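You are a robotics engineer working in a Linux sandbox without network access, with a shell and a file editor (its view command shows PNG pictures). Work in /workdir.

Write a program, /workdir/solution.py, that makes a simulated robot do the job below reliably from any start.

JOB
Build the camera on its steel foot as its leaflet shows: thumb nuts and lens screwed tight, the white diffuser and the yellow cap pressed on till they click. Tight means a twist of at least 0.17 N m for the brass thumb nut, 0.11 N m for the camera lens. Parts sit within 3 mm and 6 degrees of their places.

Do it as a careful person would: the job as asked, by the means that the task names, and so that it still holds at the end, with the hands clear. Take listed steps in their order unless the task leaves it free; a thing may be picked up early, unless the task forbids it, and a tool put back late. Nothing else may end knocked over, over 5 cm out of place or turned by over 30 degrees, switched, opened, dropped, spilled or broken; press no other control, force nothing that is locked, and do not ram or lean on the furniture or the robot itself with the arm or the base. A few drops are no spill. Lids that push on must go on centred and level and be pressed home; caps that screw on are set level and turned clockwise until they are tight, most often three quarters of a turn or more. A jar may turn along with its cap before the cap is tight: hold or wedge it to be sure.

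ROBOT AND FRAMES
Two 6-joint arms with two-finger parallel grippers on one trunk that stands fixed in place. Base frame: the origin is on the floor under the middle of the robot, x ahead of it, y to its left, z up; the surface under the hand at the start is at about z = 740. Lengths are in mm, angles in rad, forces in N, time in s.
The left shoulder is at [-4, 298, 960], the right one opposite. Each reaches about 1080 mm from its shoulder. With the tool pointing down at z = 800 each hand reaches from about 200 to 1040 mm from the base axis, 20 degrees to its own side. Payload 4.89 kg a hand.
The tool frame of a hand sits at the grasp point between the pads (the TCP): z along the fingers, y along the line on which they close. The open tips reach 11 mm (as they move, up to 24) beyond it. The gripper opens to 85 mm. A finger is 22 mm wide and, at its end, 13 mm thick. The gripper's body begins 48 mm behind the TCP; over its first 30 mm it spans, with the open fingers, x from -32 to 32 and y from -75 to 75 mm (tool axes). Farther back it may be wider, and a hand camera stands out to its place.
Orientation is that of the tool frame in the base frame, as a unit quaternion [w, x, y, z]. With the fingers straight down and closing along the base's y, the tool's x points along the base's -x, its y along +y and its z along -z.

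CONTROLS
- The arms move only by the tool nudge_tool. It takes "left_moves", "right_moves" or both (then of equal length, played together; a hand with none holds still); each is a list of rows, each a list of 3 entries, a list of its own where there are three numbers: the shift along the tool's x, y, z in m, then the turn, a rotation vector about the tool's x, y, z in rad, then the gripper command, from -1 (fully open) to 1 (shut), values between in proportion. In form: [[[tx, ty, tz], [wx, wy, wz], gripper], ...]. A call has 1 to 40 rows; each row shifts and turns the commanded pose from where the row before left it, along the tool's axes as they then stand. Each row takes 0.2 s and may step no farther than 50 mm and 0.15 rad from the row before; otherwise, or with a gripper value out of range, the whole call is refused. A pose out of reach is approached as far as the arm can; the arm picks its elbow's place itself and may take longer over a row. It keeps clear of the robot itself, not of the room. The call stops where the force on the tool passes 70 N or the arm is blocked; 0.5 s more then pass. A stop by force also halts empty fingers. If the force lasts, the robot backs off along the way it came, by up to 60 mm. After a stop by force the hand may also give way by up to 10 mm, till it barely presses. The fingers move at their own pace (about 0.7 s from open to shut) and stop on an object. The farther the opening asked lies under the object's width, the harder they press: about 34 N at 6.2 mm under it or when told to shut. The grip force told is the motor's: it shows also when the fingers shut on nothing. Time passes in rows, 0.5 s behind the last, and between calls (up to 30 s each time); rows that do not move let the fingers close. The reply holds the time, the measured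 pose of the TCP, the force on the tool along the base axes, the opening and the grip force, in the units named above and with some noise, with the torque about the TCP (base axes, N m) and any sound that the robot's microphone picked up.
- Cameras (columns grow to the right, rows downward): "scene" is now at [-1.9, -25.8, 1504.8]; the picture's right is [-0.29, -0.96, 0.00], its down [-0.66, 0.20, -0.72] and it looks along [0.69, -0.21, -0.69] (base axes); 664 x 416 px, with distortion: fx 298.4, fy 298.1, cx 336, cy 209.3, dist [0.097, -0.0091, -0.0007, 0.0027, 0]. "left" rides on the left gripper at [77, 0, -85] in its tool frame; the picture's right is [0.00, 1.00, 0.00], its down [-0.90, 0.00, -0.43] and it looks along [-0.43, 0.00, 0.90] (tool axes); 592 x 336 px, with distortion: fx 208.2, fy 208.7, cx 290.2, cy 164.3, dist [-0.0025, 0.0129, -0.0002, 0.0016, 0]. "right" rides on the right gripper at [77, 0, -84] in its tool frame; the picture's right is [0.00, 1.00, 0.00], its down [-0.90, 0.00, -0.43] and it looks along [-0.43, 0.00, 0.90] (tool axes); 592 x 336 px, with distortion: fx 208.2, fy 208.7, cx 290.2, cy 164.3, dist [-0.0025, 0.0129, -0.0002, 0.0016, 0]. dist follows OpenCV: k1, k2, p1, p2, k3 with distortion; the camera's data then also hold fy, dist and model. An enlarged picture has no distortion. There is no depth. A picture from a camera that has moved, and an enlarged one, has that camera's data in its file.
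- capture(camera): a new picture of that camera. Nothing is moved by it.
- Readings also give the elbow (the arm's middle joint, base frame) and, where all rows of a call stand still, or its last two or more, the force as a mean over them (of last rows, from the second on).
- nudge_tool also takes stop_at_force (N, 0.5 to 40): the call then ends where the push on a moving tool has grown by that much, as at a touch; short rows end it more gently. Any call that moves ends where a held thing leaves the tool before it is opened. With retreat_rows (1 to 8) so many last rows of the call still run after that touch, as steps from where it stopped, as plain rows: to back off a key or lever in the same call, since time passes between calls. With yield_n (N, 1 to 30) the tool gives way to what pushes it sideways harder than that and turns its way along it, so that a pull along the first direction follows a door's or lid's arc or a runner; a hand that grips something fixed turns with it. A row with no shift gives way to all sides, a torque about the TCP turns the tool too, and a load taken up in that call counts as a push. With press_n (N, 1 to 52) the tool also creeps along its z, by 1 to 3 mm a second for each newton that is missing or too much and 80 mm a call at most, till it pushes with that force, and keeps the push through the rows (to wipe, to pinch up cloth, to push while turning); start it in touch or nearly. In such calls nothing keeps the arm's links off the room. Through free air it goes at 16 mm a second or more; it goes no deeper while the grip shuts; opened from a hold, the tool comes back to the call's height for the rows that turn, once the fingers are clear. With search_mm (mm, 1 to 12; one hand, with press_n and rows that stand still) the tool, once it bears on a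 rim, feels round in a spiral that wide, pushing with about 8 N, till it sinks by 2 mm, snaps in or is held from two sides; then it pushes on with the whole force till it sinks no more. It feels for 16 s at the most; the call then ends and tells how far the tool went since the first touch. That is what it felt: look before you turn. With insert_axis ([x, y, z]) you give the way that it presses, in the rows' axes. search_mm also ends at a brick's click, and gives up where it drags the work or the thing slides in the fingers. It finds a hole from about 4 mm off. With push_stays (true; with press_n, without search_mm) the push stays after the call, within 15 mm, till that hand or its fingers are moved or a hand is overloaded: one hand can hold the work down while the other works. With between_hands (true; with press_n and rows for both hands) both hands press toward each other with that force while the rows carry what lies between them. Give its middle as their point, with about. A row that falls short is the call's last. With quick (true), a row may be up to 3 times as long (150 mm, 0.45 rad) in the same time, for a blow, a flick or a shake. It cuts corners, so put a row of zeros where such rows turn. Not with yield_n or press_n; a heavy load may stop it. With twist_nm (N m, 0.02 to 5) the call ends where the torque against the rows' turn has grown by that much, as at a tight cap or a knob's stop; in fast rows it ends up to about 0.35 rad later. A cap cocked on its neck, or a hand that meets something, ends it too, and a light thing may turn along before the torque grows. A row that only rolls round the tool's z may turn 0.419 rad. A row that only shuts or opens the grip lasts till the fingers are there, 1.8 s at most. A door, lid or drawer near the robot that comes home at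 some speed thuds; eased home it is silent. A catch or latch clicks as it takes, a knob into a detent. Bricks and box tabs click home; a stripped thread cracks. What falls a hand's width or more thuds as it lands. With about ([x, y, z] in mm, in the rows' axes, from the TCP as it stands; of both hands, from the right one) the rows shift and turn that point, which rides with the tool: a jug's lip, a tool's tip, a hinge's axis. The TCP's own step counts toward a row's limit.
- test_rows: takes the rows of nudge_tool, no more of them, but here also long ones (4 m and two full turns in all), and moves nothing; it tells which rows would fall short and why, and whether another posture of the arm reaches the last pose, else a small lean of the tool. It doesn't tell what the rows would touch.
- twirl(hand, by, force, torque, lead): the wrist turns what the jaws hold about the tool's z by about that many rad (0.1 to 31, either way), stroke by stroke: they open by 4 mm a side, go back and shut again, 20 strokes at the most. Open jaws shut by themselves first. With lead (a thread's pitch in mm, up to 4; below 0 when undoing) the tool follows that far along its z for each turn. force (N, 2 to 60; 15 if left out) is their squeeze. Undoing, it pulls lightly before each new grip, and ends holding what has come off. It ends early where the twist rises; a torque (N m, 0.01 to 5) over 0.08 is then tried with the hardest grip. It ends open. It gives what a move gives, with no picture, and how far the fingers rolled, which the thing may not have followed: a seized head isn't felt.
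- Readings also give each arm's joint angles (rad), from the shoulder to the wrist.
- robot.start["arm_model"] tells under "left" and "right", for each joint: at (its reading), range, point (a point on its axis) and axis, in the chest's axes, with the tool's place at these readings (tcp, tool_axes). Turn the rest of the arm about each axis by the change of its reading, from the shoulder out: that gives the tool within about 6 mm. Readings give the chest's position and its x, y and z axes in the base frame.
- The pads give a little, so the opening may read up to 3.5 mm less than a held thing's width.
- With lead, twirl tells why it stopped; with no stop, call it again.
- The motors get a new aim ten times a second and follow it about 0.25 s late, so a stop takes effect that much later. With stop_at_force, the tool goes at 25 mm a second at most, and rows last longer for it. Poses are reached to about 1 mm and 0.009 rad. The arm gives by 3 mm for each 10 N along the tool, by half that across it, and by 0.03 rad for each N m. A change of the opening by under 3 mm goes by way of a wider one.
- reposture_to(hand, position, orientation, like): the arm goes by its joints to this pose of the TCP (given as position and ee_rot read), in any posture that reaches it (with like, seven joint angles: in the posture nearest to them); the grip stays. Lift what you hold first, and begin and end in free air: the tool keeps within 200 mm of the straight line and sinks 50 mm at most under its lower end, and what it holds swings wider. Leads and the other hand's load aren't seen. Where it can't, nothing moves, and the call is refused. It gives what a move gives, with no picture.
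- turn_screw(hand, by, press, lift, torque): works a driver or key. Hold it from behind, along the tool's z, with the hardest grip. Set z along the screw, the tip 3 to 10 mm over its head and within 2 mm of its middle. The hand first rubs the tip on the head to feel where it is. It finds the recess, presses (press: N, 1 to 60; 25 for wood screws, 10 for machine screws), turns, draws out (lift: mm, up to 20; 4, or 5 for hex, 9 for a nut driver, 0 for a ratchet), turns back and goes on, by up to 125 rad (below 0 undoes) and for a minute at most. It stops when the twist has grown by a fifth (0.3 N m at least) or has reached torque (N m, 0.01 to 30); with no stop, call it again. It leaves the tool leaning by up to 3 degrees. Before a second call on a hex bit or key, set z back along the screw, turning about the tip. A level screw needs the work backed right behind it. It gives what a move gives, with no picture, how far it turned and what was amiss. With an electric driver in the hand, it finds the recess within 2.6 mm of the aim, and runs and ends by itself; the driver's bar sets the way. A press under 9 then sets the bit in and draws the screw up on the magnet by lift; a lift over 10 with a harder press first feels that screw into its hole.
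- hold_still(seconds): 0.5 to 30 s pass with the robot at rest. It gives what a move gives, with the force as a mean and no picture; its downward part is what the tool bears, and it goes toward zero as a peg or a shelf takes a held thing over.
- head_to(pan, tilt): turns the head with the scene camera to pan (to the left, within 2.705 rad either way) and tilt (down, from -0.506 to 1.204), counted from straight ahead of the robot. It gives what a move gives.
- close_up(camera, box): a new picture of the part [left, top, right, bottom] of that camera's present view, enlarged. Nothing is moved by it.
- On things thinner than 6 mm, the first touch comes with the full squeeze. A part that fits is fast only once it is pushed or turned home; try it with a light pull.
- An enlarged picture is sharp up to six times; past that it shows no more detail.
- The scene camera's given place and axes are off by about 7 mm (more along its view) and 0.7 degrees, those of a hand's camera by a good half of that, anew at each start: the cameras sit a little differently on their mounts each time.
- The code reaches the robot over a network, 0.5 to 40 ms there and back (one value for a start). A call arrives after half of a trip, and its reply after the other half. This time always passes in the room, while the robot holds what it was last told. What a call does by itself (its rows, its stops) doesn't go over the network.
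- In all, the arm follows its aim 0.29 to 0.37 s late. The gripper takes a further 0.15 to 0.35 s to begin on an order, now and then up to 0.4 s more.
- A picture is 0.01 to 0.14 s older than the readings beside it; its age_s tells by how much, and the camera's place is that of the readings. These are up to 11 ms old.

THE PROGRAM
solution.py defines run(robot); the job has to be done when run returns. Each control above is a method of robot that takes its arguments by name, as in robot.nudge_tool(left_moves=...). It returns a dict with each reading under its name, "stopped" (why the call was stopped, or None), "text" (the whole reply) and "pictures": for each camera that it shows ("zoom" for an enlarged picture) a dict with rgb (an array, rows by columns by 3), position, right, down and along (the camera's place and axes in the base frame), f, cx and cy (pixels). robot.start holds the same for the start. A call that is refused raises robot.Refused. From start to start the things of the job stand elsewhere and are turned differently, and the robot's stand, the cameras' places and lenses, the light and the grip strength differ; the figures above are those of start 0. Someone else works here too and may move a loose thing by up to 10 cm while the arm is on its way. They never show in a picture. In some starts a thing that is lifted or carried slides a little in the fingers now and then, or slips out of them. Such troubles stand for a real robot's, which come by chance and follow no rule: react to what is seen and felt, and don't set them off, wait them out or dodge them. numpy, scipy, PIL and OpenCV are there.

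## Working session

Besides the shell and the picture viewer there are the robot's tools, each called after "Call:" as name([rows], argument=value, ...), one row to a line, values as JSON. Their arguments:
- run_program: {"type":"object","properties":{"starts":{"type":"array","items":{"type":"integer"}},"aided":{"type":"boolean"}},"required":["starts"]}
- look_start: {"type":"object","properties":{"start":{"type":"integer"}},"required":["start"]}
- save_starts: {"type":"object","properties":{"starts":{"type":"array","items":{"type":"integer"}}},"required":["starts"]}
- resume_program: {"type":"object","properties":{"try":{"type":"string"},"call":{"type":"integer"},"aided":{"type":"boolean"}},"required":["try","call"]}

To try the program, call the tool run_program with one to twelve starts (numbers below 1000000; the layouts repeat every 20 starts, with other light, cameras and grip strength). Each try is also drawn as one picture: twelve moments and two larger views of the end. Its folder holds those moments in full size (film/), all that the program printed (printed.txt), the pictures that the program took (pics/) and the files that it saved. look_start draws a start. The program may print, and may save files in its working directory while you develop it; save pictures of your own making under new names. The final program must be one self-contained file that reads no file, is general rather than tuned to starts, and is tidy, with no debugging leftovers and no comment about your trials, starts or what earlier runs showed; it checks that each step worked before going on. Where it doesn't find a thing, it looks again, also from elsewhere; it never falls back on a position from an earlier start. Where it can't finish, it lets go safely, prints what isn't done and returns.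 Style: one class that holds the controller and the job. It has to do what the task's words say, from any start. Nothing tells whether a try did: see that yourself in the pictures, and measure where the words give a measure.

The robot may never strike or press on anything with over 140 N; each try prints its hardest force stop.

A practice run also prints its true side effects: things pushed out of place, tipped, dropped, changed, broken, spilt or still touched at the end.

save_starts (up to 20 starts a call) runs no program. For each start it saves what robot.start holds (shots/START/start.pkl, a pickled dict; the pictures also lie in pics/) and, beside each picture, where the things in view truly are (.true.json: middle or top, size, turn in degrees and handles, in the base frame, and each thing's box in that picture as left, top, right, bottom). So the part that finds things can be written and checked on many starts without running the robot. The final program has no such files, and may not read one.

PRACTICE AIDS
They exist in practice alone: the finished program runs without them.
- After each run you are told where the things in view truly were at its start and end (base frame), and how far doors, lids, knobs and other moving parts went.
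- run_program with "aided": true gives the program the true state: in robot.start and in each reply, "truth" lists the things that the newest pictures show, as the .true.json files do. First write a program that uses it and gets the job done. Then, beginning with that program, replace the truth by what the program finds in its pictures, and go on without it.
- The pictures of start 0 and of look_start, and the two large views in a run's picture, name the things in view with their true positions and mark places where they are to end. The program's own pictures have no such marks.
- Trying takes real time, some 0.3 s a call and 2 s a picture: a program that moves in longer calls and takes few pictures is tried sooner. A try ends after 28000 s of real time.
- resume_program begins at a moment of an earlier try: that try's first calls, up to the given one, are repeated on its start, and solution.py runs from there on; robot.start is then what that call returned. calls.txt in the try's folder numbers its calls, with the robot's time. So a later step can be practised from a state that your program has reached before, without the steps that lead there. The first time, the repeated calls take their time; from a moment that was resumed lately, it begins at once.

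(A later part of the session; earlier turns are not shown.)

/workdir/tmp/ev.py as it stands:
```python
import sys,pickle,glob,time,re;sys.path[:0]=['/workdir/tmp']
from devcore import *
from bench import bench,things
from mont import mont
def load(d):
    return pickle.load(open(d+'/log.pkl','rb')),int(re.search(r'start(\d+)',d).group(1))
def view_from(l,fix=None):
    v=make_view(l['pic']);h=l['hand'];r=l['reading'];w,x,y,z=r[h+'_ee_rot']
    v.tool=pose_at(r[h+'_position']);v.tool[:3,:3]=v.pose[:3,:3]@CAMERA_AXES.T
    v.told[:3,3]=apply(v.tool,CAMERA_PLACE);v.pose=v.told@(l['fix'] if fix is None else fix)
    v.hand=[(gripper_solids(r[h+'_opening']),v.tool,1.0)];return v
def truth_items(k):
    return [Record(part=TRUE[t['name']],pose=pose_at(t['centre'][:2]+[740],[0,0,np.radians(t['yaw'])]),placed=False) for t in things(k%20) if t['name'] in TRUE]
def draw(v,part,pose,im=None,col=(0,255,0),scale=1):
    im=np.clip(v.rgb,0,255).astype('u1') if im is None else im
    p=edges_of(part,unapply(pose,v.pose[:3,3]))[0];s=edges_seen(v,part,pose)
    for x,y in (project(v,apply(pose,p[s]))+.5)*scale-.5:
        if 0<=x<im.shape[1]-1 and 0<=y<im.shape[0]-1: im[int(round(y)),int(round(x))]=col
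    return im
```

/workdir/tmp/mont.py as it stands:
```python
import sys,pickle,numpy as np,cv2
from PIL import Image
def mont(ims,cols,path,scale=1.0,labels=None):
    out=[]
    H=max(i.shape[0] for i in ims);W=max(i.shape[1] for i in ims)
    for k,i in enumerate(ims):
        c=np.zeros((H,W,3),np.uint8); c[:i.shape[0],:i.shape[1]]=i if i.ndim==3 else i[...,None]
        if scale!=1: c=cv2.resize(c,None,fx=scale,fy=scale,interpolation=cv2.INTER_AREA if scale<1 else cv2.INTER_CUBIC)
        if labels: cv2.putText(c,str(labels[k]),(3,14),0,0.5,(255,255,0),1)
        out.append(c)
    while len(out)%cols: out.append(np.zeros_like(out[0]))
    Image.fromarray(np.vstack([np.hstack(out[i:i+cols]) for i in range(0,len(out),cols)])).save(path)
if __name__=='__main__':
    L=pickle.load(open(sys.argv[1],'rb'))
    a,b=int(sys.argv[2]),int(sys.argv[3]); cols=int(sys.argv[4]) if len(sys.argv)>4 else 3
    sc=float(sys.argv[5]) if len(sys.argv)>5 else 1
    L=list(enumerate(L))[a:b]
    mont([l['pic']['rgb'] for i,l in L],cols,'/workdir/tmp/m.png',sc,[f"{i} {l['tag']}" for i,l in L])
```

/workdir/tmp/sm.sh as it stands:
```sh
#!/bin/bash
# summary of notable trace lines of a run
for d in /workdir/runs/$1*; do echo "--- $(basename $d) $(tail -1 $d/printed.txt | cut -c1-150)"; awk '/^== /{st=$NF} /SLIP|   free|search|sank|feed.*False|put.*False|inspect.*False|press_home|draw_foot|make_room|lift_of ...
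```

Call:
run_program(starts=[126,127,128,129,130,131,132,133,134,135,136,137])

```text
start 126: the program ran to its end; ended at 1076 s after 411 calls; force stops 0; side effects: none; picture: runs/025_start126/film.png
truly, at the start (base frame, mm): camera foot middle [574.0, 502.0, 773.0], turned -94.0 degrees; processor board middle [645.0, 687.0, 748.0], turned 178.0 degrees; brass spacer middle [555.0, 268.0, 749.0], turned -102.0 degrees; brass spacer middle [587.0, 335.0, 749.0], turned -125.0 degrees; sensor board middle [810.0, 659.0, 747.0], turned -59.0 degrees; camera housing middle [688.0, 407.0, 764.0], turned -92.0 degrees; colour filter middle [705.0, 228.0, 747.0], turned -174.0 degrees; focus ring middle [548.0, 641.0, 746.0], turned -70.0 degrees; light ring middle [710.0, 590.0, 750.0], turned -57.0 degrees; brass thumb nut middle [584.0, 385.0, 747.0], turned 65.0 degrees; brass thumb nut middle [508.0, 358.0, 747.0], turned -83.0 degrees; camera lens middle [825.0, 573.0, 772.0], turned -178.0 degrees; diffuser ring middle [789.0, 397.0, 744.0], turned 0.0 degrees; dust cap middle [503.0, 260.0, 746.0], turned 39.0 degrees; red lead middle [559.0, 58.0, 743.0]; blue lead middle [560.0, 138.0, 743.0]
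truly, at the end (base frame, mm): camera foot middle [574.0, 502.0, 773.0], turned -94.0 degrees; processor board middle [573.0, 501.0, 765.0], turned -94.0 degrees; brass spacer middle [576.0, 539.0, 768.0], turned -91.0 degrees; brass spacer middle [571.0, 465.0, 768.0], turned -119.0 degrees; sensor board middle [573.0, 502.0, 784.0], turned -94.0 degrees; camera housing middle [574.0, 502.0, 778.0], turned -94.0 degrees; colour filter middle [574.0, 503.0, 804.0], turned -177.0 degrees; focus ring middle [574.0, 502.0, 827.0], turned -74.0 degrees; light ring middle [573.0, 502.0, 843.0], turned -59.0 degrees; brass thumb nut middle [571.0, 465.0, 804.0], turned 34.0 degrees; brass thumb nut middle [576.0, 539.0, 804.0], turned -117.0 degrees; camera lens middle [574.0, 502.0, 830.0], turned 178.0 degrees; diffuser ring middle [573.0, 502.0, 852.0], turned -3.0 degrees; dust cap middle [574.0, 502.0, 863.0], turned 35.0 degrees; camera leaflet middle [972.0, 485.0, 873.0], turned -90.0 degrees; blue plug middle [658.0, 155.0, 746.0], turned -90.0 degrees
The camera is built.

start 127: the program ran to its end; ended at 1095 s after 470 calls; force stops 0; side effects: none; picture: runs/025_start127/film.png
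truly, at the start (base frame, mm): camera foot middle [750.0, -237.0, 773.0], turned 43.0 degrees; processor board middle [967.0, -281.0, 748.0], turned 20.0 degrees; brass spacer middle [721.0, -434.0, 749.0], turned 37.0 degrees; brass spacer middle [853.0, -292.0, 749.0], turned 78.0 degrees; sensor board middle [939.0, -187.0, 747.0], turned -137.0 degrees; camera housing middle [851.0, -412.0, 764.0], turned -27.0 degrees; colour filter middle [804.0, -74.0, 747.0], turned -179.0 degrees; focus ring middle [906.0, -10.0, 746.0], turned 53.0 degrees; light ring middle [681.0, -376.0, 750.0], turned -70.0 degrees; brass thumb nut middle [1072.0, -197.0, 747.0], turned -60.0 degrees; brass thumb nut middle [857.0, -146.0, 747.0], turned -41.0 degrees; camera lens middle [743.0, -105.0, 772.0], turned 159.0 degrees; diffuser ring middle [659.0, -167.0, 744.0], turned -175.0 degrees; dust cap middle [925.0, -110.0, 746.0], turned 124.0 degrees; blue plug middle [610.0, -461.0, 746.0], turned -135.0 degrees; blue plug middle [586.0, -486.0, 746.0], turned -135.0 degrees
truly, at the end (base frame, mm): camera foot middle [749.0, -237.0, 773.0], turned 43.0 degrees; brass spacer middle [777.0, -212.0, 768.0], turned 45.0 degrees; brass spacer middle [722.0, -262.0, 768.0], turned 79.0 degrees; camera housing middle [749.0, -237.0, 778.0], turned 43.0 degrees; colour filter middle [749.0, -237.0, 804.0], turned -177.0 degrees; focus ring middle [748.0, -238.0, 827.0], turned 36.0 degrees; light ring middle [749.0, -237.0, 843.0], turned -70.0 degrees; brass thumb nut middle [776.0, -212.0, 804.0], turned -44.0 degrees; brass thumb nut middle [722.0, -262.0, 804.0], turned -67.0 degrees; camera lens middle [749.0, -237.0, 830.0], turned 166.0 degrees; diffuser ring middle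 [749.0, -237.0, 852.0], turned -172.0 degrees; dust cap middle [749.0, -237.0, 863.0], turned 128.0 degrees; blue plug middle [610.0, -461.0, 746.0], turned -135.0 degrees; blue lead middle [529.0, -404.0, 743.0]; blue plug middle [586.0, -486.0, 746.0], turned -135.0 degrees; red plug middle [554.0, -518.0, 746.0], turned -135.0 degrees
The processor board slipped out of the fingers.
The camera is built.

start 128: the program ran to its end; ended at 1097 s after 432 calls; force stops 0; side effects: none; picture: runs/025_start128/film.png
truly, at the start (base frame, mm): camera foot middle [725.0, -213.0, 773.0], turned -158.0 degrees; processor board middle [915.0, -327.0, 748.0], turned 56.0 degrees; brass spacer middle [644.0, -338.0, 749.0], turned 5.0 degrees; sensor board middle [819.0, -64.0, 747.0], turned -75.0 degrees; camera housing middle [723.0, -453.0, 764.0], turned -133.0 degrees; colour filter middle [715.0, -368.0, 747.0], turned 166.0 degrees; focus ring middle [975.0, -133.0, 746.0], turned 173.0 degrees; light ring middle [894.0, -227.0, 750.0], turned -47.0 degrees; brass thumb nut middle [902.0, -103.0, 747.0], turned -114.0 degrees; brass thumb nut middle [861.0, -157.0, 747.0], turned 154.0 degrees; camera lens middle [1028.0, -199.0, 772.0], turned 31.0 degrees; diffuser ring middle [779.0, -526.0, 744.0], turned -152.0 degrees; dust cap middle [573.0, -335.0, 746.0], turned -89.0 degrees; blue lead middle [493.0, -439.0, 743.0]; red lead middle [436.0, -496.0, 743.0]; blue plug middle [550.0, -521.0, 746.0], turned -135.0 degrees
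truly, at the end (base frame, mm): camera foot middle [724.0, -212.0, 773.0], turned -158.0 degrees; processor board middle [724.0, -212.0, 765.0], turned 23.0 degrees; brass spacer middle [757.0, -198.0, 768.0], turned 9.0 degrees; sensor board middle [724.0, -212.0, 784.0], turned -157.0 degrees; camera housing middle [724.0, -212.0, 778.0], turned -157.0 degrees; colour filter middle [723.0, -212.0, 804.0], turned 169.0 degrees; focus ring middle [724.0, -212.0, 827.0], turned 175.0 degrees; light ring middle [724.0, -213.0, 843.0], turned -43.0 degrees; brass thumb nut middle [689.0, -226.0, 804.0], turned -140.0 degrees; brass thumb nut middle [758.0, -198.0, 804.0], turned 146.0 degrees; camera lens middle [724.0, -212.0, 830.0], turned 45.0 degrees; diffuser ring middle [724.0, -213.0, 852.0], turned -149.0 degrees; dust cap middle [724.0, -212.0, 863.0], turned -87.0 degrees; blue plug middle [575.0, -497.0, 746.0], turned -135.0 degrees; blue lead middle [493.0, -439.0, 743.0]; blue plug middle [550.0, -521.0, 746.0], turned -135.0 degrees
The camera is built.

start 129: the program ran to its end; ended at 1124 s after 441 calls; force stops 0; side effects: none; picture: runs/025_start129/film.png
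truly, at the start (base frame, mm): camera foot middle [568.0, 351.0, 773.0], turned 163.0 degrees; processor board middle [545.0, 562.0, 748.0], turned 109.0 degrees; brass spacer middle [723.0, 216.0, 749.0], turned -29.0 degrees; brass spacer middle [743.0, 361.0, 749.0], turned 125.0 degrees; sensor board middle [622.0, 515.0, 747.0], turned -89.0 degrees; camera housing middle [540.0, 138.0, 764.0], turned 13.0 degrees; colour filter middle [830.0, 264.0, 747.0], turned 39.0 degrees; focus ring middle [829.0, 554.0, 746.0], turned 150.0 degrees; light ring middle [702.0, 157.0, 750.0], turned 85.0 degrees; brass thumb nut middle [564.0, 479.0, 747.0], turned 114.0 degrees; brass thumb nut middle [827.0, 485.0, 747.0], turned -19.0 degrees; camera lens middle [764.0, 543.0, 772.0], turned -179.0 degrees; diffuser ring middle [799.0, 408.0, 744.0], turned -176.0 degrees; dust cap middle [782.0, 166.0, 746.0], turned -35.0 degrees; blue lead middle [560.0, 38.0, 743.0]; red lead middle [559.0, -42.0, 743.0]
truly, at the end (base frame, mm): camera foot middle [566.0, 351.0, 773.0], turned 161.0 degrees; processor board middle [566.0, 351.0, 765.0], turned 161.0 degrees; brass spacer middle [601.0, 340.0, 768.0], turned 127.0 degrees; sensor board middle [565.0, 351.0, 784.0], turned -18.0 degrees; camera housing middle [565.0, 352.0, 778.0], turned -19.0 degrees; colour filter middle [565.0, 351.0, 804.0], turned 39.0 degrees; focus ring middle [566.0, 351.0, 827.0], turned 111.0 degrees; light ring middle [565.0, 351.0, 843.0], turned 66.0 degrees; brass thumb nut middle [601.0, 339.0, 804.0], turned 89.0 degrees; brass thumb nut middle [531.0, 363.0, 804.0], turned -59.0 degrees; camera lens middle [565.0, 352.0, 830.0], turned -171.0 degrees; diffuser ring middle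 [565.0, 351.0, 852.0], turned -174.0 degrees; dust cap middle [565.0, 352.0, 863.0], turned -54.0 degrees; blue plug middle [658.0, 55.0, 746.0], turned -90.0 degrees; blue lead middle [560.0, 38.0, 743.0]; blue plug middle [658.0, 21.0, 746.0], turned -90.0 degrees
The camera is built.

start 130: the program ran to its end; ended at 1148 s after 468 calls; force stops 0; side effects: none; picture: runs/025_start130/film.png
truly, at the start (base frame, mm): camera foot middle [754.0, -157.0, 773.0], turned 118.0 degrees; processor board middle [961.0, -149.0, 748.0], turned -138.0 degrees; brass spacer middle [632.0, -296.0, 749.0], turned 161.0 degrees; brass spacer middle [535.0, -379.0, 749.0], turned 154.0 degrees; sensor board middle [749.0, -374.0, 747.0], turned -49.0 degrees; camera housing middle [729.0, -518.0, 764.0], turned 107.0 degrees; colour filter middle [863.0, -399.0, 747.0], turned 102.0 degrees; focus ring middle [867.0, 3.0, 746.0], turned 118.0 degrees; light ring middle [1025.0, -246.0, 750.0], turned -174.0 degrees; brass thumb nut middle [968.0, -337.0, 747.0], turned 115.0 degrees; brass thumb nut middle [600.0, -262.0, 747.0], turned 146.0 degrees; camera lens middle [862.0, -106.0, 772.0], turned -31.0 degrees; diffuser ring middle [907.0, -278.0, 744.0], turned 46.0 degrees; dust cap middle [800.0, -309.0, 746.0], turned -157.0 degrees; blue plug middle [550.0, -521.0, 746.0], turned -135.0 degrees; blue plug middle [575.0, -497.0, 746.0], turned -135.0 degrees
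truly, at the end (base frame, mm): camera foot middle [753.0, -158.0, 773.0], turned 116.0 degrees; processor board middle [753.0, -157.0, 765.0], turned -64.0 degrees; brass spacer middle [769.0, -190.0, 768.0], turned 157.0 degrees; brass spacer middle [737.0, -124.0, 768.0], turned 162.0 degrees; sensor board middle [753.0, -158.0, 784.0], turned -63.0 degrees; camera housing middle [753.0, -157.0, 778.0], turned 116.0 degrees; colour filter middle [753.0, -157.0, 804.0], turned 99.0 degrees; focus ring middle [754.0, -157.0, 827.0], turned 163.0 degrees; light ring middle [753.0, -157.0, 843.0], turned -177.0 degrees; brass thumb nut middle [737.0, -124.0, 804.0], turned 158.0 degrees; brass thumb nut middle [770.0, -191.0, 804.0], turned 110.0 degrees; camera lens middle [753.0, -157.0, 830.0], turned -29.0 degrees; diffuser ring middle [753.0, -157.0, 852.0], turned 42.0 degrees; dust cap middle [753.0, -157.0, 863.0], turned -160.0 degrees; blue plug middle [575.0, -497.0, 746.0], turned -135.0 degrees; blue lead middle [493.0, -439.0, 743.0]
The camera is built.

start 131: the program ran to its end; ended at 1429 s after 498 calls; force stops 0; side effects: cam light on the floor; picture: runs/025_start131/film.png
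truly, at the start (base frame, mm): camera foot middle [561.0, 579.0, 773.0], turned 92.0 degrees; processor board middle [720.0, 541.0, 748.0], turned -12.0 degrees; brass spacer middle [582.0, 290.0, 749.0], turned 87.0 degrees; brass spacer middle [793.0, 269.0, 749.0], turned -51.0 degrees; sensor board middle [690.0, 167.0, 747.0], turned -157.0 degrees; camera housing middle [703.0, 348.0, 764.0], turned 59.0 degrees; colour filter middle [683.0, 256.0, 747.0], turned 67.0 degrees; focus ring middle [590.0, 400.0, 746.0], turned -166.0 degrees; light ring middle [838.0, 573.0, 750.0], turned -81.0 degrees; brass thumb nut middle [788.0, 370.0, 747.0], turned 7.0 degrees; brass thumb nut middle [743.0, 639.0, 747.0], turned -56.0 degrees; camera lens middle [699.0, 463.0, 772.0], turned 44.0 degrees; diffuser ring middle [867.0, 432.0, 744.0], turned 31.0 degrees; dust cap middle [875.0, 284.0, 746.0], turned 1.0 degrees; blue lead middle [610.0, 88.0, 743.0]; red lead middle [609.0, 8.0, 743.0]
truly, at the end (base frame, mm): camera foot middle [593.0, 460.0, 773.0], turned 99.0 degrees; processor board middle [592.0, 460.0, 765.0], turned -81.0 degrees; brass spacer middle [587.0, 497.0, 768.0], turned 86.0 degrees; brass spacer middle [598.0, 423.0, 768.0], turned -50.0 degrees; camera housing middle [593.0, 461.0, 778.0], turned 99.0 degrees; colour filter middle [592.0, 461.0, 804.0], turned 65.0 degrees; focus ring middle [593.0, 460.0, 827.0], turned 162.0 degrees; light ring middle [129.0, 320.0, 10.0], turned -104.0 degrees; brass thumb nut middle [587.0, 497.0, 804.0], turned -20.0 degrees; brass thumb nut middle [599.0, 424.0, 804.0], turned -90.0 degrees; camera lens middle [593.0, 461.0, 830.0], turned 50.0 degrees; diffuser ring middle [867.0, 432.0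, 744.0], turned 31.0 degrees; dust cap middle [875.0, 284.0, 746.0], turned 1.0 degrees; blue plug middle [708.0, 105.0, 746.0], turned -90.0 degrees; blue lead middle [610.0, 88.0, 743.0]; blue plug middle [708.0, 71.0, 746.0], turned -90.0 degrees
The light ring slipped out of the fingers.
Stopped: the light ring is lost. Not fitted: light ring, diffuser, dust cap.

start 132: the program ran to its end; ended at 1095 s after 424 calls; force stops 0; side effects: none; picture: runs/025_start132/film.png
truly, at the start (base frame, mm): camera foot middle [745.0, -271.0, 773.0], turned -135.0 degrees; processor board middle [985.0, -196.0, 748.0], turned -53.0 degrees; brass spacer middle [691.0, -208.0, 749.0], turned 105.0 degrees; brass spacer middle [735.0, -378.0, 749.0], turned 59.0 degrees; sensor board middle [820.0, -328.0, 747.0], turned -129.0 degrees; camera housing middle [637.0, -412.0, 764.0], turned -126.0 degrees; colour filter middle [959.0, -340.0, 747.0], turned 57.0 degrees; focus ring middle [770.0, -493.0, 746.0], turned 160.0 degrees; light ring middle [902.0, -410.0, 750.0], turned 94.0 degrees; brass thumb nut middle [895.0, -120.0, 747.0], turned -38.0 degrees; brass thumb nut middle [571.0, -336.0, 747.0], turned 168.0 degrees; camera lens middle [851.0, -181.0, 772.0], turned 35.0 degrees; diffuser ring middle [902.0, -243.0, 744.0], turned 42.0 degrees; dust cap middle [495.0, -423.0, 746.0], turned 159.0 degrees; blue plug middle [575.0, -568.0, 746.0], turned -135.0 degrees; blue plug middle [550.0, -592.0, 746.0], turned -135.0 degrees
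truly, at the end (base frame, mm): camera foot middle [744.0, -270.0, 773.0], turned -142.0 degrees; brass spacer middle [773.0, -246.0, 768.0], turned 76.0 degrees; brass spacer middle [715.0, -293.0, 768.0], turned 46.0 degrees; sensor board middle [744.0, -269.0, 784.0], turned -142.0 degrees; camera housing middle [743.0, -269.0, 778.0], turned -141.0 degrees; colour filter middle [743.0, -270.0, 804.0], turned 47.0 degrees; focus ring middle [744.0, -269.0, 827.0], turned 47.0 degrees; light ring middle [744.0, -269.0, 843.0], turned 93.0 degrees; brass thumb nut middle [773.0, -247.0, 804.0], turned -86.0 degrees; brass thumb nut middle [715.0, -293.0, 804.0], turned 123.0 degrees; camera lens middle [743.0, -269.0, 830.0], turned 38.0 degrees; diffuser ring middle [744.0, -269.0, 852.0], turned 40.0 degrees; dust cap middle [743.0, -269.0, 863.0], turned 157.0 degrees; blue plug middle [575.0, -568.0, 746.0], turned -135.0 degrees; blue lead middle [493.0, -510.0, 743.0]; camera leaflet middle [1035.0, -557.0, 873.0], turned -135.0 degrees
The camera is built.

start 133: the program ran to its end; ended at 1216 s after 547 calls; force stops 0; side effects: none; picture: runs/025_start133/film.png
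truly, at the start (base frame, mm): camera foot middle [586.0, 392.0, 773.0], turned -87.0 degrees; processor board middle [683.0, 593.0, 748.0], turned 3.0 degrees; brass spacer middle [667.0, 535.0, 749.0], turned -100.0 degrees; brass spacer middle [821.0, 312.0, 749.0], turned 141.0 degrees; sensor board middle [720.0, 339.0, 747.0], turned -59.0 degrees; camera housing middle [723.0, 169.0, 764.0], turned -87.0 degrees; colour filter middle [622.0, 163.0, 747.0], turned -86.0 degrees; focus ring middle [881.0, 564.0, 746.0], turned 177.0 degrees; light ring middle [793.0, 543.0, 750.0], turned -84.0 degrees; brass thumb nut middle [506.0, 512.0, 747.0], turned -35.0 degrees; brass thumb nut middle [719.0, 507.0, 747.0], turned 162.0 degrees; camera lens middle [618.0, 514.0, 772.0], turned -3.0 degrees; diffuser ring middle [841.0, 417.0, 744.0], turned -45.0 degrees; dust cap middle [611.0, 284.0, 746.0], turned 116.0 degrees; blue lead middle [610.0, 38.0, 743.0]; red lead middle [609.0, -42.0, 743.0]
truly, at the end (base frame, mm): camera foot middle [585.0, 392.0, 773.0], turned -91.0 degrees; processor board middle [585.0, 392.0, 765.0], turned -91.0 degrees; brass spacer middle [585.0, 429.0, 768.0], turned -124.0 degrees; brass spacer middle [585.0, 355.0, 768.0], turned 139.0 degrees; sensor board middle [586.0, 391.0, 784.0], turned -91.0 degrees; camera housing middle [585.0, 392.0, 778.0], turned -91.0 degrees; colour filter middle [586.0, 392.0, 804.0], turned -116.0 degrees; focus ring middle [586.0, 392.0, 827.0], turned -104.0 degrees; light ring middle [585.0, 392.0, 843.0], turned -83.0 degrees; brass thumb nut middle [586.0, 429.0, 804.0], turned -58.0 degrees; brass thumb nut middle [585.0, 355.0, 804.0], turned 69.0 degrees; camera lens middle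 [585.0, 392.0, 830.0], turned 3.0 degrees; diffuser ring middle [585.0, 392.0, 852.0], turned -45.0 degrees; dust cap middle [585.0, 392.0, 863.0], turned 115.0 degrees; blue lead middle [610.0, 38.0, 743.0]; blue plug middle [708.0, 55.0, 746.0], turned -90.0 degrees
The camera is built.

start 134: the program ran to its end; ended at 1251 s after 475 calls; force stops 0; side effects: none; picture: runs/025_start134/film.png
truly, at the start (base frame, mm): camera foot middle [819.0, -104.0, 773.0], turned -48.0 degrees; processor board middle [1035.0, -95.0, 748.0], turned -110.0 degrees; brass spacer middle [836.0, -406.0, 749.0], turned -31.0 degrees; brass spacer middle [741.0, -150.0, 749.0], turned 116.0 degrees; sensor board middle [946.0, 13.0, 747.0], turned 62.0 degrees; camera housing middle [651.0, -341.0, 764.0], turned 139.0 degrees; colour filter middle [785.0, -183.0, 747.0], turned 153.0 degrees; focus ring middle [912.0, -196.0, 746.0], turned -172.0 degrees; light ring middle [1041.0, -236.0, 750.0], turned -167.0 degrees; brass thumb nut middle [844.0, 35.0, 747.0], turned 66.0 degrees; brass thumb nut middle [859.0, -291.0, 747.0], turned -66.0 degrees; camera lens middle [788.0, -275.0, 772.0], turned -76.0 degrees; diffuser ring middle [966.0, -320.0, 744.0], turned -135.0 degrees; dust cap middle [732.0, -222.0, 746.0], turned -60.0 degrees; blue lead middle [564.0, -369.0, 743.0]; red lead middle [507.0, -425.0, 743.0]
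truly, at the end (base frame, mm): camera foot middle [819.0, -103.0, 773.0], turned -51.0 degrees; processor board middle [818.0, -103.0, 765.0], turned -50.0 degrees; brass spacer middle [842.0, -132.0, 768.0], turned -30.0 degrees; brass spacer middle [795.0, -75.0, 768.0], turned 168.0 degrees; sensor board middle [818.0, -103.0, 784.0], turned 130.0 degrees; camera housing middle [819.0, -103.0, 778.0], turned 129.0 degrees; colour filter middle [818.0, -102.0, 804.0], turned -168.0 degrees; focus ring middle [819.0, -103.0, 827.0], turned -172.0 degrees; light ring middle [819.0, -103.0, 843.0], turned -127.0 degrees; brass thumb nut middle [795.0, -75.0, 804.0], turned 46.0 degrees; brass thumb nut middle [842.0, -132.0, 804.0], turned -146.0 degrees; camera lens middle [819.0, -103.0, 830.0], turned -73.0 degrees; diffuser ring middle [819.0, -103.0, 852.0], turned -136.0 degrees; dust cap middle [819.0, -103.0, 863.0], turned -60.0 degrees; blue plug middle [646.0, -426.0, 746.0], turned -135.0 degrees; blue lead middle [564.0, -369.0, 743.0]
The spacer slipped out of the fingers.
The camera is built.

start 135: the program ran to its end; ended at 1045 s after 375 calls; force stops 0; side effects: none; picture: runs/025_start135/film.png
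truly, at the start (base frame, mm): camera foot middle [828.0, -198.0, 773.0], turned 139.0 degrees; processor board middle [821.0, 1.0, 748.0], turned -133.0 degrees; brass spacer middle [747.0, -101.0, 749.0], turned -146.0 degrees; brass spacer middle [808.0, -433.0, 749.0], turned 146.0 degrees; sensor board middle [617.0, -341.0, 747.0], turned -111.0 degrees; camera housing middle [733.0, -482.0, 764.0], turned -4.0 degrees; colour filter middle [690.0, -150.0, 747.0], turned -58.0 degrees; focus ring middle [937.0, -241.0, 746.0], turned -45.0 degrees; light ring middle [1065.0, -249.0, 750.0], turned -135.0 degrees; brass thumb nut middle [688.0, -262.0, 747.0], turned -166.0 degrees; brass thumb nut middle [969.0, -89.0, 747.0], turned -107.0 degrees; camera lens middle [934.0, -141.0, 772.0], turned 176.0 degrees; diffuser ring middle [906.0, -318.0, 744.0], turned -128.0 degrees; dust cap middle [764.0, -285.0, 746.0], turned -127.0 degrees; blue lead middle [493.0, -439.0, 743.0]; blue plug middle [575.0, -497.0, 746.0], turned -135.0 degrees
truly, at the end (base frame, mm): camera foot middle [828.0, -197.0, 773.0], turned 138.0 degrees; processor board middle [828.0, -197.0, 765.0], turned 138.0 degrees; brass spacer middle [855.0, -221.0, 768.0], turned -158.0 degrees; brass spacer middle [800.0, -172.0, 768.0], turned 114.0 degrees; sensor board middle [828.0, -197.0, 784.0], turned -41.0 degrees; camera housing middle [828.0, -197.0, 778.0], turned -42.0 degrees; colour filter middle [828.0, -197.0, 804.0], turned -61.0 degrees; focus ring middle [828.0, -197.0, 827.0], turned -47.0 degrees; light ring middle [1065.0, -249.0, 750.0], turned -135.0 degrees; brass thumb nut middle [800.0, -172.0, 804.0], turned 160.0 degrees; brass thumb nut middle [855.0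, -222.0, 804.0], turned 144.0 degrees; camera lens middle [828.0, -197.0, 830.0], turned -169.0 degrees; diffuser ring middle [906.0, -318.0, 744.0], turned -128.0 degrees; dust cap middle [764.0, -285.0, 746.0], turned -127.0 degrees; camera leaflet middle [1020.0, -495.0, 873.0], turned -135.0 degrees; blue plug middle [575.0, -497.0, 746.0], turned -135.0 degrees
Stopped: the hand has no room at the light ring. Not fitted: light ring, diffuser, dust cap.

start 136: the program ran to its end; ended at 1247 s after 458 calls; force stops 0; side effects: none; picture: runs/025_start136/film.png
truly, at the start (base frame, mm): camera foot middle [820.0, -178.0, 773.0], turned -149.0 degrees; processor board middle [999.0, -118.0, 748.0], turned -148.0 degrees; brass spacer middle [786.0, -56.0, 749.0], turned 79.0 degrees; brass spacer middle [955.0, -229.0, 749.0], turned 5.0 degrees; sensor board middle [687.0, -255.0, 747.0], turned -101.0 degrees; camera housing middle [554.0, -318.0, 764.0], turned -68.0 degrees; colour filter middle [947.0, -327.0, 747.0], turned 155.0 degrees; focus ring middle [1059.0, -163.0, 746.0], turned -131.0 degrees; light ring middle [811.0, -406.0, 750.0], turned -28.0 degrees; brass thumb nut middle [861.0, 26.0, 747.0], turned 1.0 degrees; brass thumb nut middle [734.0, -325.0, 747.0], turned -28.0 degrees; camera lens middle [909.0, -89.0, 772.0], turned 19.0 degrees; diffuser ring middle [879.0, -291.0, 744.0], turned 99.0 degrees; dust cap middle [690.0, -442.0, 746.0], turned -64.0 degrees; blue lead middle [529.0, -404.0, 743.0]; red lead middle [472.0, -460.0, 743.0]
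truly, at the end (base frame, mm): camera foot middle [820.0, -177.0, 773.0], turned -151.0 degrees; processor board middle [820.0, -177.0, 765.0], turned -151.0 degrees; brass spacer middle [788.0, -195.0, 768.0], turned 79.0 degrees; sensor board middle [820.0, -177.0, 784.0], turned -151.0 degrees; camera housing middle [819.0, -177.0, 778.0], turned -151.0 degrees; colour filter middle [820.0, -177.0, 804.0], turned 164.0 degrees; focus ring middle [820.0, -177.0, 827.0], turned -175.0 degrees; light ring middle [819.0, -177.0, 843.0], turned -28.0 degrees; brass thumb nut middle [852.0, -159.0, 804.0], turned 10.0 degrees; brass thumb nut middle [787.0, -195.0, 804.0], turned -72.0 degrees; camera lens middle [819.0, -177.0, 830.0], turned 24.0 degrees; diffuser ring middle [819.0, -177.0, 852.0], turned 98.0 degrees; dust cap middle [819.0, -177.0, 863.0], turned -73.0 degrees; camera leaflet middle [1053.0, -457.0, 873.0], turned -133.0 degrees; blue plug middle [611.0, -461.0, 746.0], turned -135.0 degrees; blue lead middle [529.0, -404.0, 743.0]
The camera is built.

start 137: the program ran to its end; ended at 1092 s after 457 calls; force stops 0; side effects: none; picture: runs/025_start137/film.png
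truly, at the start (base frame, mm): camera foot middle [568.0, 485.0, 773.0], turned -90.0 degrees; processor board middle [689.0, 437.0, 748.0], turned 41.0 degrees; brass spacer middle [790.0, 454.0, 749.0], turned -46.0 degrees; brass spacer middle [488.0, 270.0, 749.0], turned 101.0 degrees; sensor board middle [682.0, 525.0, 747.0], turned -5.0 degrees; camera housing middle [626.0, 241.0, 764.0], turned -4.0 degrees; colour filter middle [661.0, 323.0, 747.0], turned -153.0 degrees; focus ring middle [753.0, 668.0, 746.0], turned -42.0 degrees; light ring middle [785.0, 559.0, 750.0], turned -94.0 degrees; brass thumb nut middle [528.0, 336.0, 747.0], turned -133.0 degrees; brass thumb nut middle [488.0, 466.0, 747.0], turned -77.0 degrees; camera lens middle [495.0, 710.0, 772.0], turned -6.0 degrees; diffuser ring middle [654.0, 643.0, 744.0], turned 62.0 degrees; dust cap middle [780.0, 367.0, 746.0], turned -81.0 degrees; yellow lead middle [560.0, -22.0, 743.0]; red lead middle [559.0, 58.0, 743.0]
truly, at the end (base frame, mm): camera foot middle [567.0, 485.0, 773.0], turned -91.0 degrees; processor board middle [567.0, 485.0, 765.0], turned 89.0 degrees; brass spacer middle [568.0, 522.0, 768.0], turned -48.0 degrees; brass spacer middle [567.0, 448.0, 768.0], turned 90.0 degrees; sensor board middle [567.0, 485.0, 784.0], turned -91.0 degrees; camera housing middle [568.0, 485.0, 778.0], turned -91.0 degrees; colour filter middle [567.0, 485.0, 804.0], turned -164.0 degrees; focus ring middle [568.0, 485.0, 827.0], turned -14.0 degrees; light ring middle [568.0, 486.0, 843.0], turned -95.0 degrees; brass thumb nut middle [567.0, 448.0, 804.0], turned -161.0 degrees; brass thumb nut middle [568.0, 522.0, 804.0], turned -164.0 degrees; camera lens middle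 [568.0, 485.0, 830.0], turned -4.0 degrees; diffuser ring middle [568.0, 486.0, 852.0], turned 80.0 degrees; dust cap middle [568.0, 485.0, 863.0], turned -81.0 degrees; camera leaflet middle [935.0, 430.0, 873.0], turned -89.0 degrees; blue plug middle [658.0, 156.0, 746.0], turned -90.0 degrees
The camera is built.
```

```bash
cd /workdir; ls runs/025_start131 runs/025_start135 | head -30; awk '/^== /{st=$NF} st==10' runs/025_start131/trace.txt | cut -c1-190 | head -30; echo; awk '/^== /{st=$NF} st==10' runs/025_start135/trace.txt | cut -c1-190 | head; tmp/sm.sh 025 130 8
```

```text
runs/025_start131:
calls.pkl
calls.txt
film
film.png
log.pkl
pics
points.pkl
printed.txt
solution.py
trace.txt

runs/025_start135:
calls.pkl
calls.txt
film
film.png
log.pkl
pics
points.pkl
printed.txt
solution.py
trace.txt
== c385 t986 10
   measure [v88] share 0.85 moved -0.10 0.01 -0.00 yaw 0.000
c389 measure(light ring@<837.7 572.6 740.0>,v88) -> True
c395 grip(rec,[837.84 573.77 764.64  -1.05  -0.3 ]) -> True F[-0.2, -0.6, -0.5] gap 57.2 held [837.68 572.64  -0.  ]
c396 carry([828.14 492.16 779.3   -1.05  -0.3 ]) -> True F[0.2, -0.1, -0.4] gap 57.2 held [830.86 490.28  14.2 ]
c397 lower(26,1.00,3) -> True F[0.3, -0.5, 0.2] gap 57.2 held [828.05 491.17   0.1 ] STOP
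c399 set_aside() -> None
   measure [v90] share 0.81 moved 0.17 -0.06 -0.00 yaw -0.000
c403 measure(light ring@<828.1 491.2 740.0>,v90) -> True
c409 grip(rec,[828.67 490.47 762.25  -1.05   0.  ]) -> True F[0.1, 0.0, -0.1] gap 57.1 held [828.15 490.17  -0.  ]
c410 carry([688.92 473.26 778.51  -1.06   0.  ]) -> False F[-0.1, -0.3, -0.7] gap 38.2 held [688.56 472.41  16.5 ]
c410 carry([592.09 461.23 898.7   -1.06   0.  ]) -> False F[-0.1, -0.3, -0.7] gap 38.2 held [688.56 472.41  16.5 ]
c410 put(step:light ring) -> False
c410 carry([688.57 473.02 792.97  -1.06   0.  ]) -> False F[-0.1, -0.3, -0.7] gap 38.2 held [688.56 472.41  16.5 ]
   free [v91,v92,v93] [688.66 474.84 811.65] tilt 9 share 0.46
   free [v94,v95,v96] [684.91 475.3  871.52] tilt 10 share 0.40
c423 examine(light ring@<688.6 472.4 740.1>,[688.6  472.44 750.13]) -> False
c427 SLIP at [542.0, 474.2, 833.2] t1107 stopped in row 8 (le
c427 nudge_tool |heard: thud|stopped in row 8 (left hand): the held thing left the tool; the commanded pose is now the measured one
c428 nudge_tool |heard: thud
   free [v98,v99,v100] [574.15 481.12 763.09] tilt 127 share 0.11
c434 examine(light ring@<688.6 472.4 740.1>,[565.62 474.85 769.  ]) -> False
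   free [v101,v102,v103] [601.72 491.75 767.48] tilt 76 share 0.11
c440 examine(light ring@<688.6 472.4 740.1>,[578.3  521.38 769.  ]) -> False
   free [v105,v106,v107] [626.81 485.08 715.34] tilt 99 share 0.11
c448 examine(light ring@<688.6 472.4 740.1>,[634.2  469.14 769.  ]) -> False
   free [v112,v113,v114] [923.3  576.92 825.68] tilt 90 share 0.11
c462 examine(light ring@<688.6 472.4 740.1>,[951.38 591.1  769.  ]) -> False
   free [v116,v117,v118] [586.12 501.82 760.02] tilt 89 share 0.06
c470 examine(light ring@<688.6 472.4 740.1>,[597.48 533.39 769.  ]) -> False

== c373 t1039 10
--- 025_start126 The camera is built.
--- 025_start127 The camera is built.
0: c38 SLIP at [945.5, -303.6, 786.8] t89 stopped in row 3 (ri
0:    free [v16,v17,v18] [ 944.6  -302.89  747.54] tilt 0 share 0.96
8: c342 nudge_tool ]|stopped in row 3 (right hand): it sank and bears again, or is held from two sides; the commanded pose is now 
--- 025_start128 The camera is built.
0: c35 grip(rec,[ 914.87 -326.74  768.28    0.98    0.  ]) -> False F[0.2, 0.0, 0.3] gap 38.9
0:    free [v16,v17,v18] [ 870.95 -401.95  748.57] tilt 0 share 0.96
0:    free [v19,v20,v21] [ 870.98 -401.99  748.43] tilt 0 share 0.93
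8: c308 nudge_tool ]|stopped in row 3 (right hand): it sank and bears again, or is held from two sides; the commanded pose is now 
--- 025_start129 The camera is built.
--- 025_start130 The camera is built.
2: c114 nudge_tool ]|stopped in row 3 (right hand): it sank and bears again, or is held from two sides; the commanded pose is now 
6: c219 grip(rec,[ 968.05 -337.16  771.63    2.79   -0.15]) -> False F[-0.7, 0.3, 0.3] gap 38.9
6:    free [v56,v57,v58] [ 967.96 -337.33  746.94] tilt 0 share 0.00
6:    free [v60,v61,v62] [ 899.99 -364.56  748.01] tilt 1 share 0.87
--- 025_start131 Stopped: the light ring is lost. Not fitted: light ring, diffuser, dust cap.
0: c56 draw_foot() -> None
10: c410 put(step:light ring) -> False
10:    free [v91,v92,v93] [688.66 474.84 811.65] tilt 9 share 0.46
10:    free [v94,v95,v96] [684.91 475.3  871.52] tilt 10 share 0.40
10: c427 SLIP at [542.0, 474.2, 833.2] t1107 stopped in row 8 (le
10:    free [v98,v99,v100] [574.15 481.12 763.09] tilt 127 share 0.11
10:    free [v101,v102,v103] [601.72 491.75 767.48] tilt 76 share 0.11
10:    free [v105,v106,v107] [626.81 485.08 715.34] tilt 99 share 0.11
--- 025_start132 The camera is built.
--- 025_start133 The camera is built.
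1: c83 grip(rec,[821.04 311.23 769.1   -1.57   0.  ]) -> False F[0.5, -0.7, 0.4] gap 25.9
1:    free [v27,v28,v29] [821.04 311.23 749.  ] tilt 0 share 0.00
1:    free [v31,v32,v33] [758.78 237.81 749.49] tilt 1 share 0.92
--- 025_start134 The camera is built.
0: c48 grip(rec,[1023.32  -91.42  769.4     2.8    -0.75]) -> False F[-0.5, 0.4, -0.3] gap 38.9
0:    free [v22,v23,v24] [ 994.15 -106.2   774.86] tilt 134 share 0.04
0:    free [v26,v27,v28] [ 957.02 -124.23  748.21] tilt 0 share 0.96
2: c128 SLIP at [794.9, -76.7, 855.2] t315 stopped in row 11 (r
2: c129 put(step:spacer) -> False
2:    free [v45,v46,v47] [768.53 -95.55 736.19] tilt 0 share 0.00
2:    free [v49,v50,v51] [ 768.69 -111.56  763.47] tilt 1 share 0.93
2: c153 lift_off() -> None
--- 025_start135 Stopped: the hand has no room at the light ring. Not fitted: light ring, diffuser, dust cap.
0: c35 grip(rec,[821.05   1.02 768.28   0.82   0.  ]) -> False F[0.8, 0.3, -0.1] gap 38.7
0:    free [v16,v17,v18] [888.49 -27.15 749.29] tilt 146 share 0.16
0:    free [v20,v21,v22] [890.11 -58.21 747.77] tilt 0 share 0.97
6: c241 make_room(thumb nut@<969.0 -88.3 740.0>,<function CameraBuilder.take.<locals>.<lambda> at 0x7f47b6e876a0>) -> None
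--- 025_start136 The camera is built.
0:    free [v22,v23,v24] [ 675.02 -372.47  747.54] tilt 0 share 0.97
12:    free [v103,v104,v105] [ 745.81 -482.36  746.28] tilt 1 share 0.95
--- 025_start137 The camera is built.
1: c58 grip(rec,[487.82 269.11 769.1    1.57   0.  ]) -> False F[-0.5, 0.5, 0.3] gap 25.9
1:    free [v23,v24,v25] [498.89 257.45 740.91] tilt 82 share 0.19
1:    free [v27,v28,v29] [481.08 367.25 749.02] tilt 1 share 0.92
```

```bash
cd /workdir && export OMP_NUM_THREADS=1 OPENBLAS_NUM_THREADS=1 && cat tmp/ov.py | head -30; cat tmp/t_plan.py; python3 - <<'E'
import pickle,glob
for d in sorted(glob.glob('runs/02[1-5]_*'))+sorted(glob.glob('runs/01[6-9]_*')):
    try: calls=pickle.load(open(d+'/calls.pkl','rb'))
    except Exception as e: continue
    for i,(n,name,k,r) in enumerate(calls):
        if 'left the tool' in str(r.get('stopped')):
            h=[a for a in k if 'moves' in a][0][:-6]
            print(d[5:],n,'gap before',calls[i-1][3][h+'_opening'],'at',r[h+'_opening'],'next',calls[i+1][3][h+'_opening'] if i+1<len(calls) else None, 'z',r[h+'_position'][2])
E
```

```text
"""overlay: run a b [cols]"""
from ev import *
d=sorted(glob.glob('/workdir/runs/*'+sys.argv[1]+'*'))[-1];L,k=load(d);ims=[];lab=[]
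idx=[int(a) for a in sys.argv[2].split(',')] if ':' not in sys.argv[2] else range(*map(int,sys.argv[2].split(':')))
for i in idx:
    if i>=len(L): break
    l=L[i];v=view_from(l);im=np.clip(v.rgb*min(1.8,120/np.median(v.rgb)),0,255).astype('u1')
    if len(sys.argv)<=5:
      for ki,pose,placed in (L[i+1] if i+1<len(L) and not l['load'] else l)['items']:
        if (not l['load'] or ki!=l['load'][0] or placed) and in_picture(v,project(v,pose[:3,3]),-200): draw(v,KINDS[ki],pose,im)
      if l['load']: draw(v,KINDS[l['load'][0]],v.tool@l['load'][1],im,(255,0,255))
    ims.append(im);lab.append(f"{i} {l['tag']}")
mont(ims,int(sys.argv[3]) if len(sys.argv)>3 else 3,'/workdir/tmp/m.png',float(sys.argv[4]) if len(sys.argv)>4 else 1,lab)
"""dry planning over all layouts with the kinematic fake"""
from fake import *
def dry(b):
    def grip(load,stance): b.move(stance_pose(stance)); b.set_fingers(load.width); b.load=load; b.log.append('%s%s'%(load.item.part.name[:5],'' if stance[4]==0 else '(%.1f)'%stance[4])); return True
    b.grip=grip;b.log=[]
    b.picture=b.close_view=lambda *a:None;b.notice=lambda *a:[];b.measure=lambda *a:True;b.locate_stack=lambda:None;b.locate=lambda i:None
    b.lower=lambda d,*a:b.rise(-14)
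    b.ease=lambda:None
    tr=b.travel
    def travel(*a,**k):
        r=tr(*a,**k)
        if not r: b.log.append('NOWAY')
        return r
    b.travel=travel
    mv=b.move
    b.move=lambda p,s=35.,**k:mv(p,max(s,20))
def shuffle(b,k):
    rng=np.random.default_rng(k)
    for p in KINDS:
        while len(b.of_kind(p))<p.count: b.items.append(Record(part=p,pose=b.bay@pose_at([0,-500,0]),placed=False,moved=False))
    todo=[i for i in b.items if k>=20 or not in_bay(b.bay,i.pose[:3,3])]
    if k>=20 and rng.random()<.7: todo=[i for i in todo if i is not b.foot]
    for i in todo: i.pose=b.bay@pose_at([0,-900,0])
    for i in sorted(todo,key=lambda i:-i.part.radius):
        for _ in range(3000):
            pose=b.bay@pose_at([rng.uniform(15,393 if i.part.radius<40 else 365),rng.uniform(*{'housing':(-45,200),'processor board':(180,465),'sensor board':(-45,430)}.get(i.part.name,(-50,468))),0] if i is not b.foot else [rng.uniform(60,180),rng.uniform(140,380),0],[0,0,rng.uniform(-3.14,3.14)])
            P=apply(pose,skin_of(i.part));L=unapply(b.bay,P)
            if L[:,0].min()<5 or L[:,0].max()>405 or L[:,1].max()>486 or np.linalg.norm(pose[:2,3]-b.arm.base[:2])>1060: continue
            if all(min(gap_to(o.part.solids[0],unapply(o.pose,np.vstack([P,pose[:3,3]]))*[1,1,0]+[0,0,1]).min(),np.linalg.norm(o.pose[:2,3]-pose[:2,3])-25)>20 for o in b.items if o is not i): i.pose=pose;break
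if __name__=='__main__':
  for k in map(int,sys.argv[1:]) if len(sys.argv)>1 else range(20):
    f,b=setup(k%20);stock(b,k%20);shuffle(b,k);dry(b);t=time.time()
    b.move(stance_pose(np.r_[apply(b.bay,np.array([150,150,200.])),0,0]))
    try:
        for _ in range(4):
            if b.working_room(b.foot.pose)<=4: b.draw_foot();b.log.append('foot %s'%unapply(b.bay,b.foot.pose[:3,3]).round())
        for s in STEPS:
            it=b.loose(s.part)[0]
            for _ in range(4):
                if b.take(it): break
                b.set_aside()
            else: raise RuntimeError('loop')
            st=b.holding_stances(b.seat_of(s),[b.choose_turn(s)])[0]
            b.carry_low(st+[0,0,b.top()+14-s.seat,0,0]);b.move(stance_pose(st));b.let_go(max(b.top(),s.seat+it.part.height)+40);it.placed=True
    except RuntimeError as e: b.log.append('FAIL '+str(e)+str([(unapply(b.bay,i.pose[:3,3])[:2].round(),round(np.linalg.norm(i.pose[:2,3]-b.arm.base[:2])),round(yaw_of(between(b.bay,i.pose)),1)) for i in b.items if not i.placed and i.part.name in str(e)])+b.hand)
    print(k,round(time.time()-t),' '.join(l for l in b.log if '(-0.9' in l or 'FAIL' in l or 'NOWAY' in l or 'foot' in l),len(b.log),flush=True)
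021_start109 101 gap before 11.6 at 0.0 next 0.0 z 863.7
021_start109 151 gap before 0.0 at 0.0 next 0.0 z 784.7
021_start110 398 gap before 55.9 at 0.0 next 0.0 z 877.1
021_start110 417 gap before 56.4 at 0.1 next 0.1 z 862.0
024_start116 127 gap before 11.1 at 0.1 next 0.1 z 848.5
025_start127 38 gap before 0.0 at 0.0 next 0.0 z 786.8
025_start131 427 gap before 37.6 at 0.1 next 0.1 z 833.2
025_start134 128 gap before 11.5 at 0.1 next 0.1 z 855.2
017_start41 201 gap before 12.1 at 0.1 next 0.1 z 805.4
017_start41 259 gap before 56.0 at 0.0 next 0.0 z 841.1
017_start46 50 gap before 41.7 at 53.5 next 40.4 z 872.0
017_start46 52 gap before 40.4 at 52.7 next 39.5 z 872.0
017_start46 54 gap before 39.5 at 37.5 next 41.5 z 872.6
017_start46 56 gap before 41.5 at 38.5 next 34.1 z 869.2
017_start46 60 gap before 39.8 at 52.9 next 39.6 z 873.8
017_start46 62 gap before 39.6 at 43.1 next 38.4 z 873.8
017_start46 64 gap before 38.4 at 37.2 next 53.5 z 874.6
017_start46 68 gap before 38.9 at 37.7 next 40.5 z 872.1
017_start46 70 gap before 40.5 at 38.0 next 40.2 z 872.4
017_start46 72 gap before 40.2 at 35.2 next 39.9 z 871.5
017_start46 74 gap before 39.9 at 52.4 next 39.3 z 874.1
017_start46 76 gap before 39.3 at 28.4 next 84.7 z 873.8
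018_start52 180 gap before 30.1 at 0.1 next 0.1 z 847.4
```

```bash
cd /workdir/tmp && export OMP_NUM_THREADS=1 OPENBLAS_NUM_THREADS=1 && python3 ov.py 025_start131 91,92 2 0.9 raw && sed -n 1,40p fake.py; sed -n 1,20p ev.py
```

```text
"""kinematic stand-in for planning checks"""
import sys,pickle,time;sys.path[:0]=['/workdir/tmp']
from devcore import *
from bench import bench,things
class Fake:
    def __init__(s,k):
        s.start=pickle.load(open(f'/workdir/shots/{k}/start.pkl','rb'));s.r=dict(s.start);s.rows=0
        s.P={h:pose_at(s.r[h+'_position'],[0,np.pi,0]) for h in('left','right')}
    def nudge_tool(s,left_moves=None,right_moves=None,**k):
        h='left' if left_moves else 'right';rows=left_moves or right_moves;assert len(rows)<=40
        for t,w,g in rows:
            assert np.linalg.norm(t)<=.05 and (np.linalg.norm(w)<=.15 or np.linalg.norm(w[:2])==0),(t,w);s.P[h]=s.P[h]@pose_at(np.array(t)*1000,w);s.rows+=1
        q=Rotation.from_matrix(s.P[h][:3,:3]).as_quat();s.r=dict(s.r);s.r.update({h+'_position':s.P[h][:3,3].tolist(),h+'_ee_rot':[q[3],*q[:3]],h+'_opening':(1-g)*42.5});return s.r
def setup(k):
    f=Fake(k);b=Dev(f);a,R,o=bench(k);b.bay=pose_at([*(R@(o+[-3,4])),740],[0,0,a]);b.use_hand('right' if a else 'left')
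    return f,b
def stock(b,k):
    b.items=[Record(part=TRUE[t['name']],pose=pose_at(t['centre'][:2]+[740],[0,0,np.radians(t['yaw'])]),placed=t['name']=='camera foot',moved=False) for t in things(k) if t['name'] in TRUE];b.surveyed=True;b.foot=b.of_kind(FOOT)[0]
if __name__=='__main__':
  for k in (0,2,11,14,18):
    f,b=setup(k);b.picture=lambda *a:(stance_of(b.tool),unapply(b.bay,b.tool[:3,3]));t=time.time()
    print(k,[(np.r_[v[1],v[0][3:]*57].round().astype(int).tolist()) for v in b.scan(0)],f.rows,round(time.time()-t,1))
import sys,pickle,glob,time,re;sys.path[:0]=['/workdir/tmp']
from devcore import *
from bench import bench,things
from mont import mont
def load(d):
    return pickle.load(open(d+'/log.pkl','rb')),int(re.search(r'start(\d+)',d).group(1))
def view_from(l,fix=None):
    v=make_view(l['pic']);h=l['hand'];r=l['reading'];w,x,y,z=r[h+'_ee_rot']
    v.tool=pose_at(r[h+'_position']);v.tool[:3,:3]=v.pose[:3,:3]@CAMERA_AXES.T
    v.told[:3,3]=apply(v.tool,CAMERA_PLACE);v.pose=v.told@(l['fix'] if fix is None else fix)
    v.hand=[(gripper_solids(r[h+'_opening']),v.tool,1.0)];return v
def truth_items(k):
    return [Record(part=TRUE[t['name']],pose=pose_at(t['centre'][:2]+[740],[0,0,np.radians(t['yaw'])]),placed=False) for t in things(k%20) if t['name'] in TRUE]
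def draw(v,part,pose,im=None,col=(0,255,0),scale=1):
    im=np.clip(v.rgb,0,255).astype('u1') if im is None else im
    p=edges_of(part,unapply(pose,v.pose[:3,3]))[0];s=edges_seen(v,part,pose)
    for x,y in (project(v,apply(pose,p[s]))+.5)*scale-.5:
        if 0<=x<im.shape[1]-1 and 0<=y<im.shape[0]-1: im[int(round(y)),int(round(x))]=col
    return im
```

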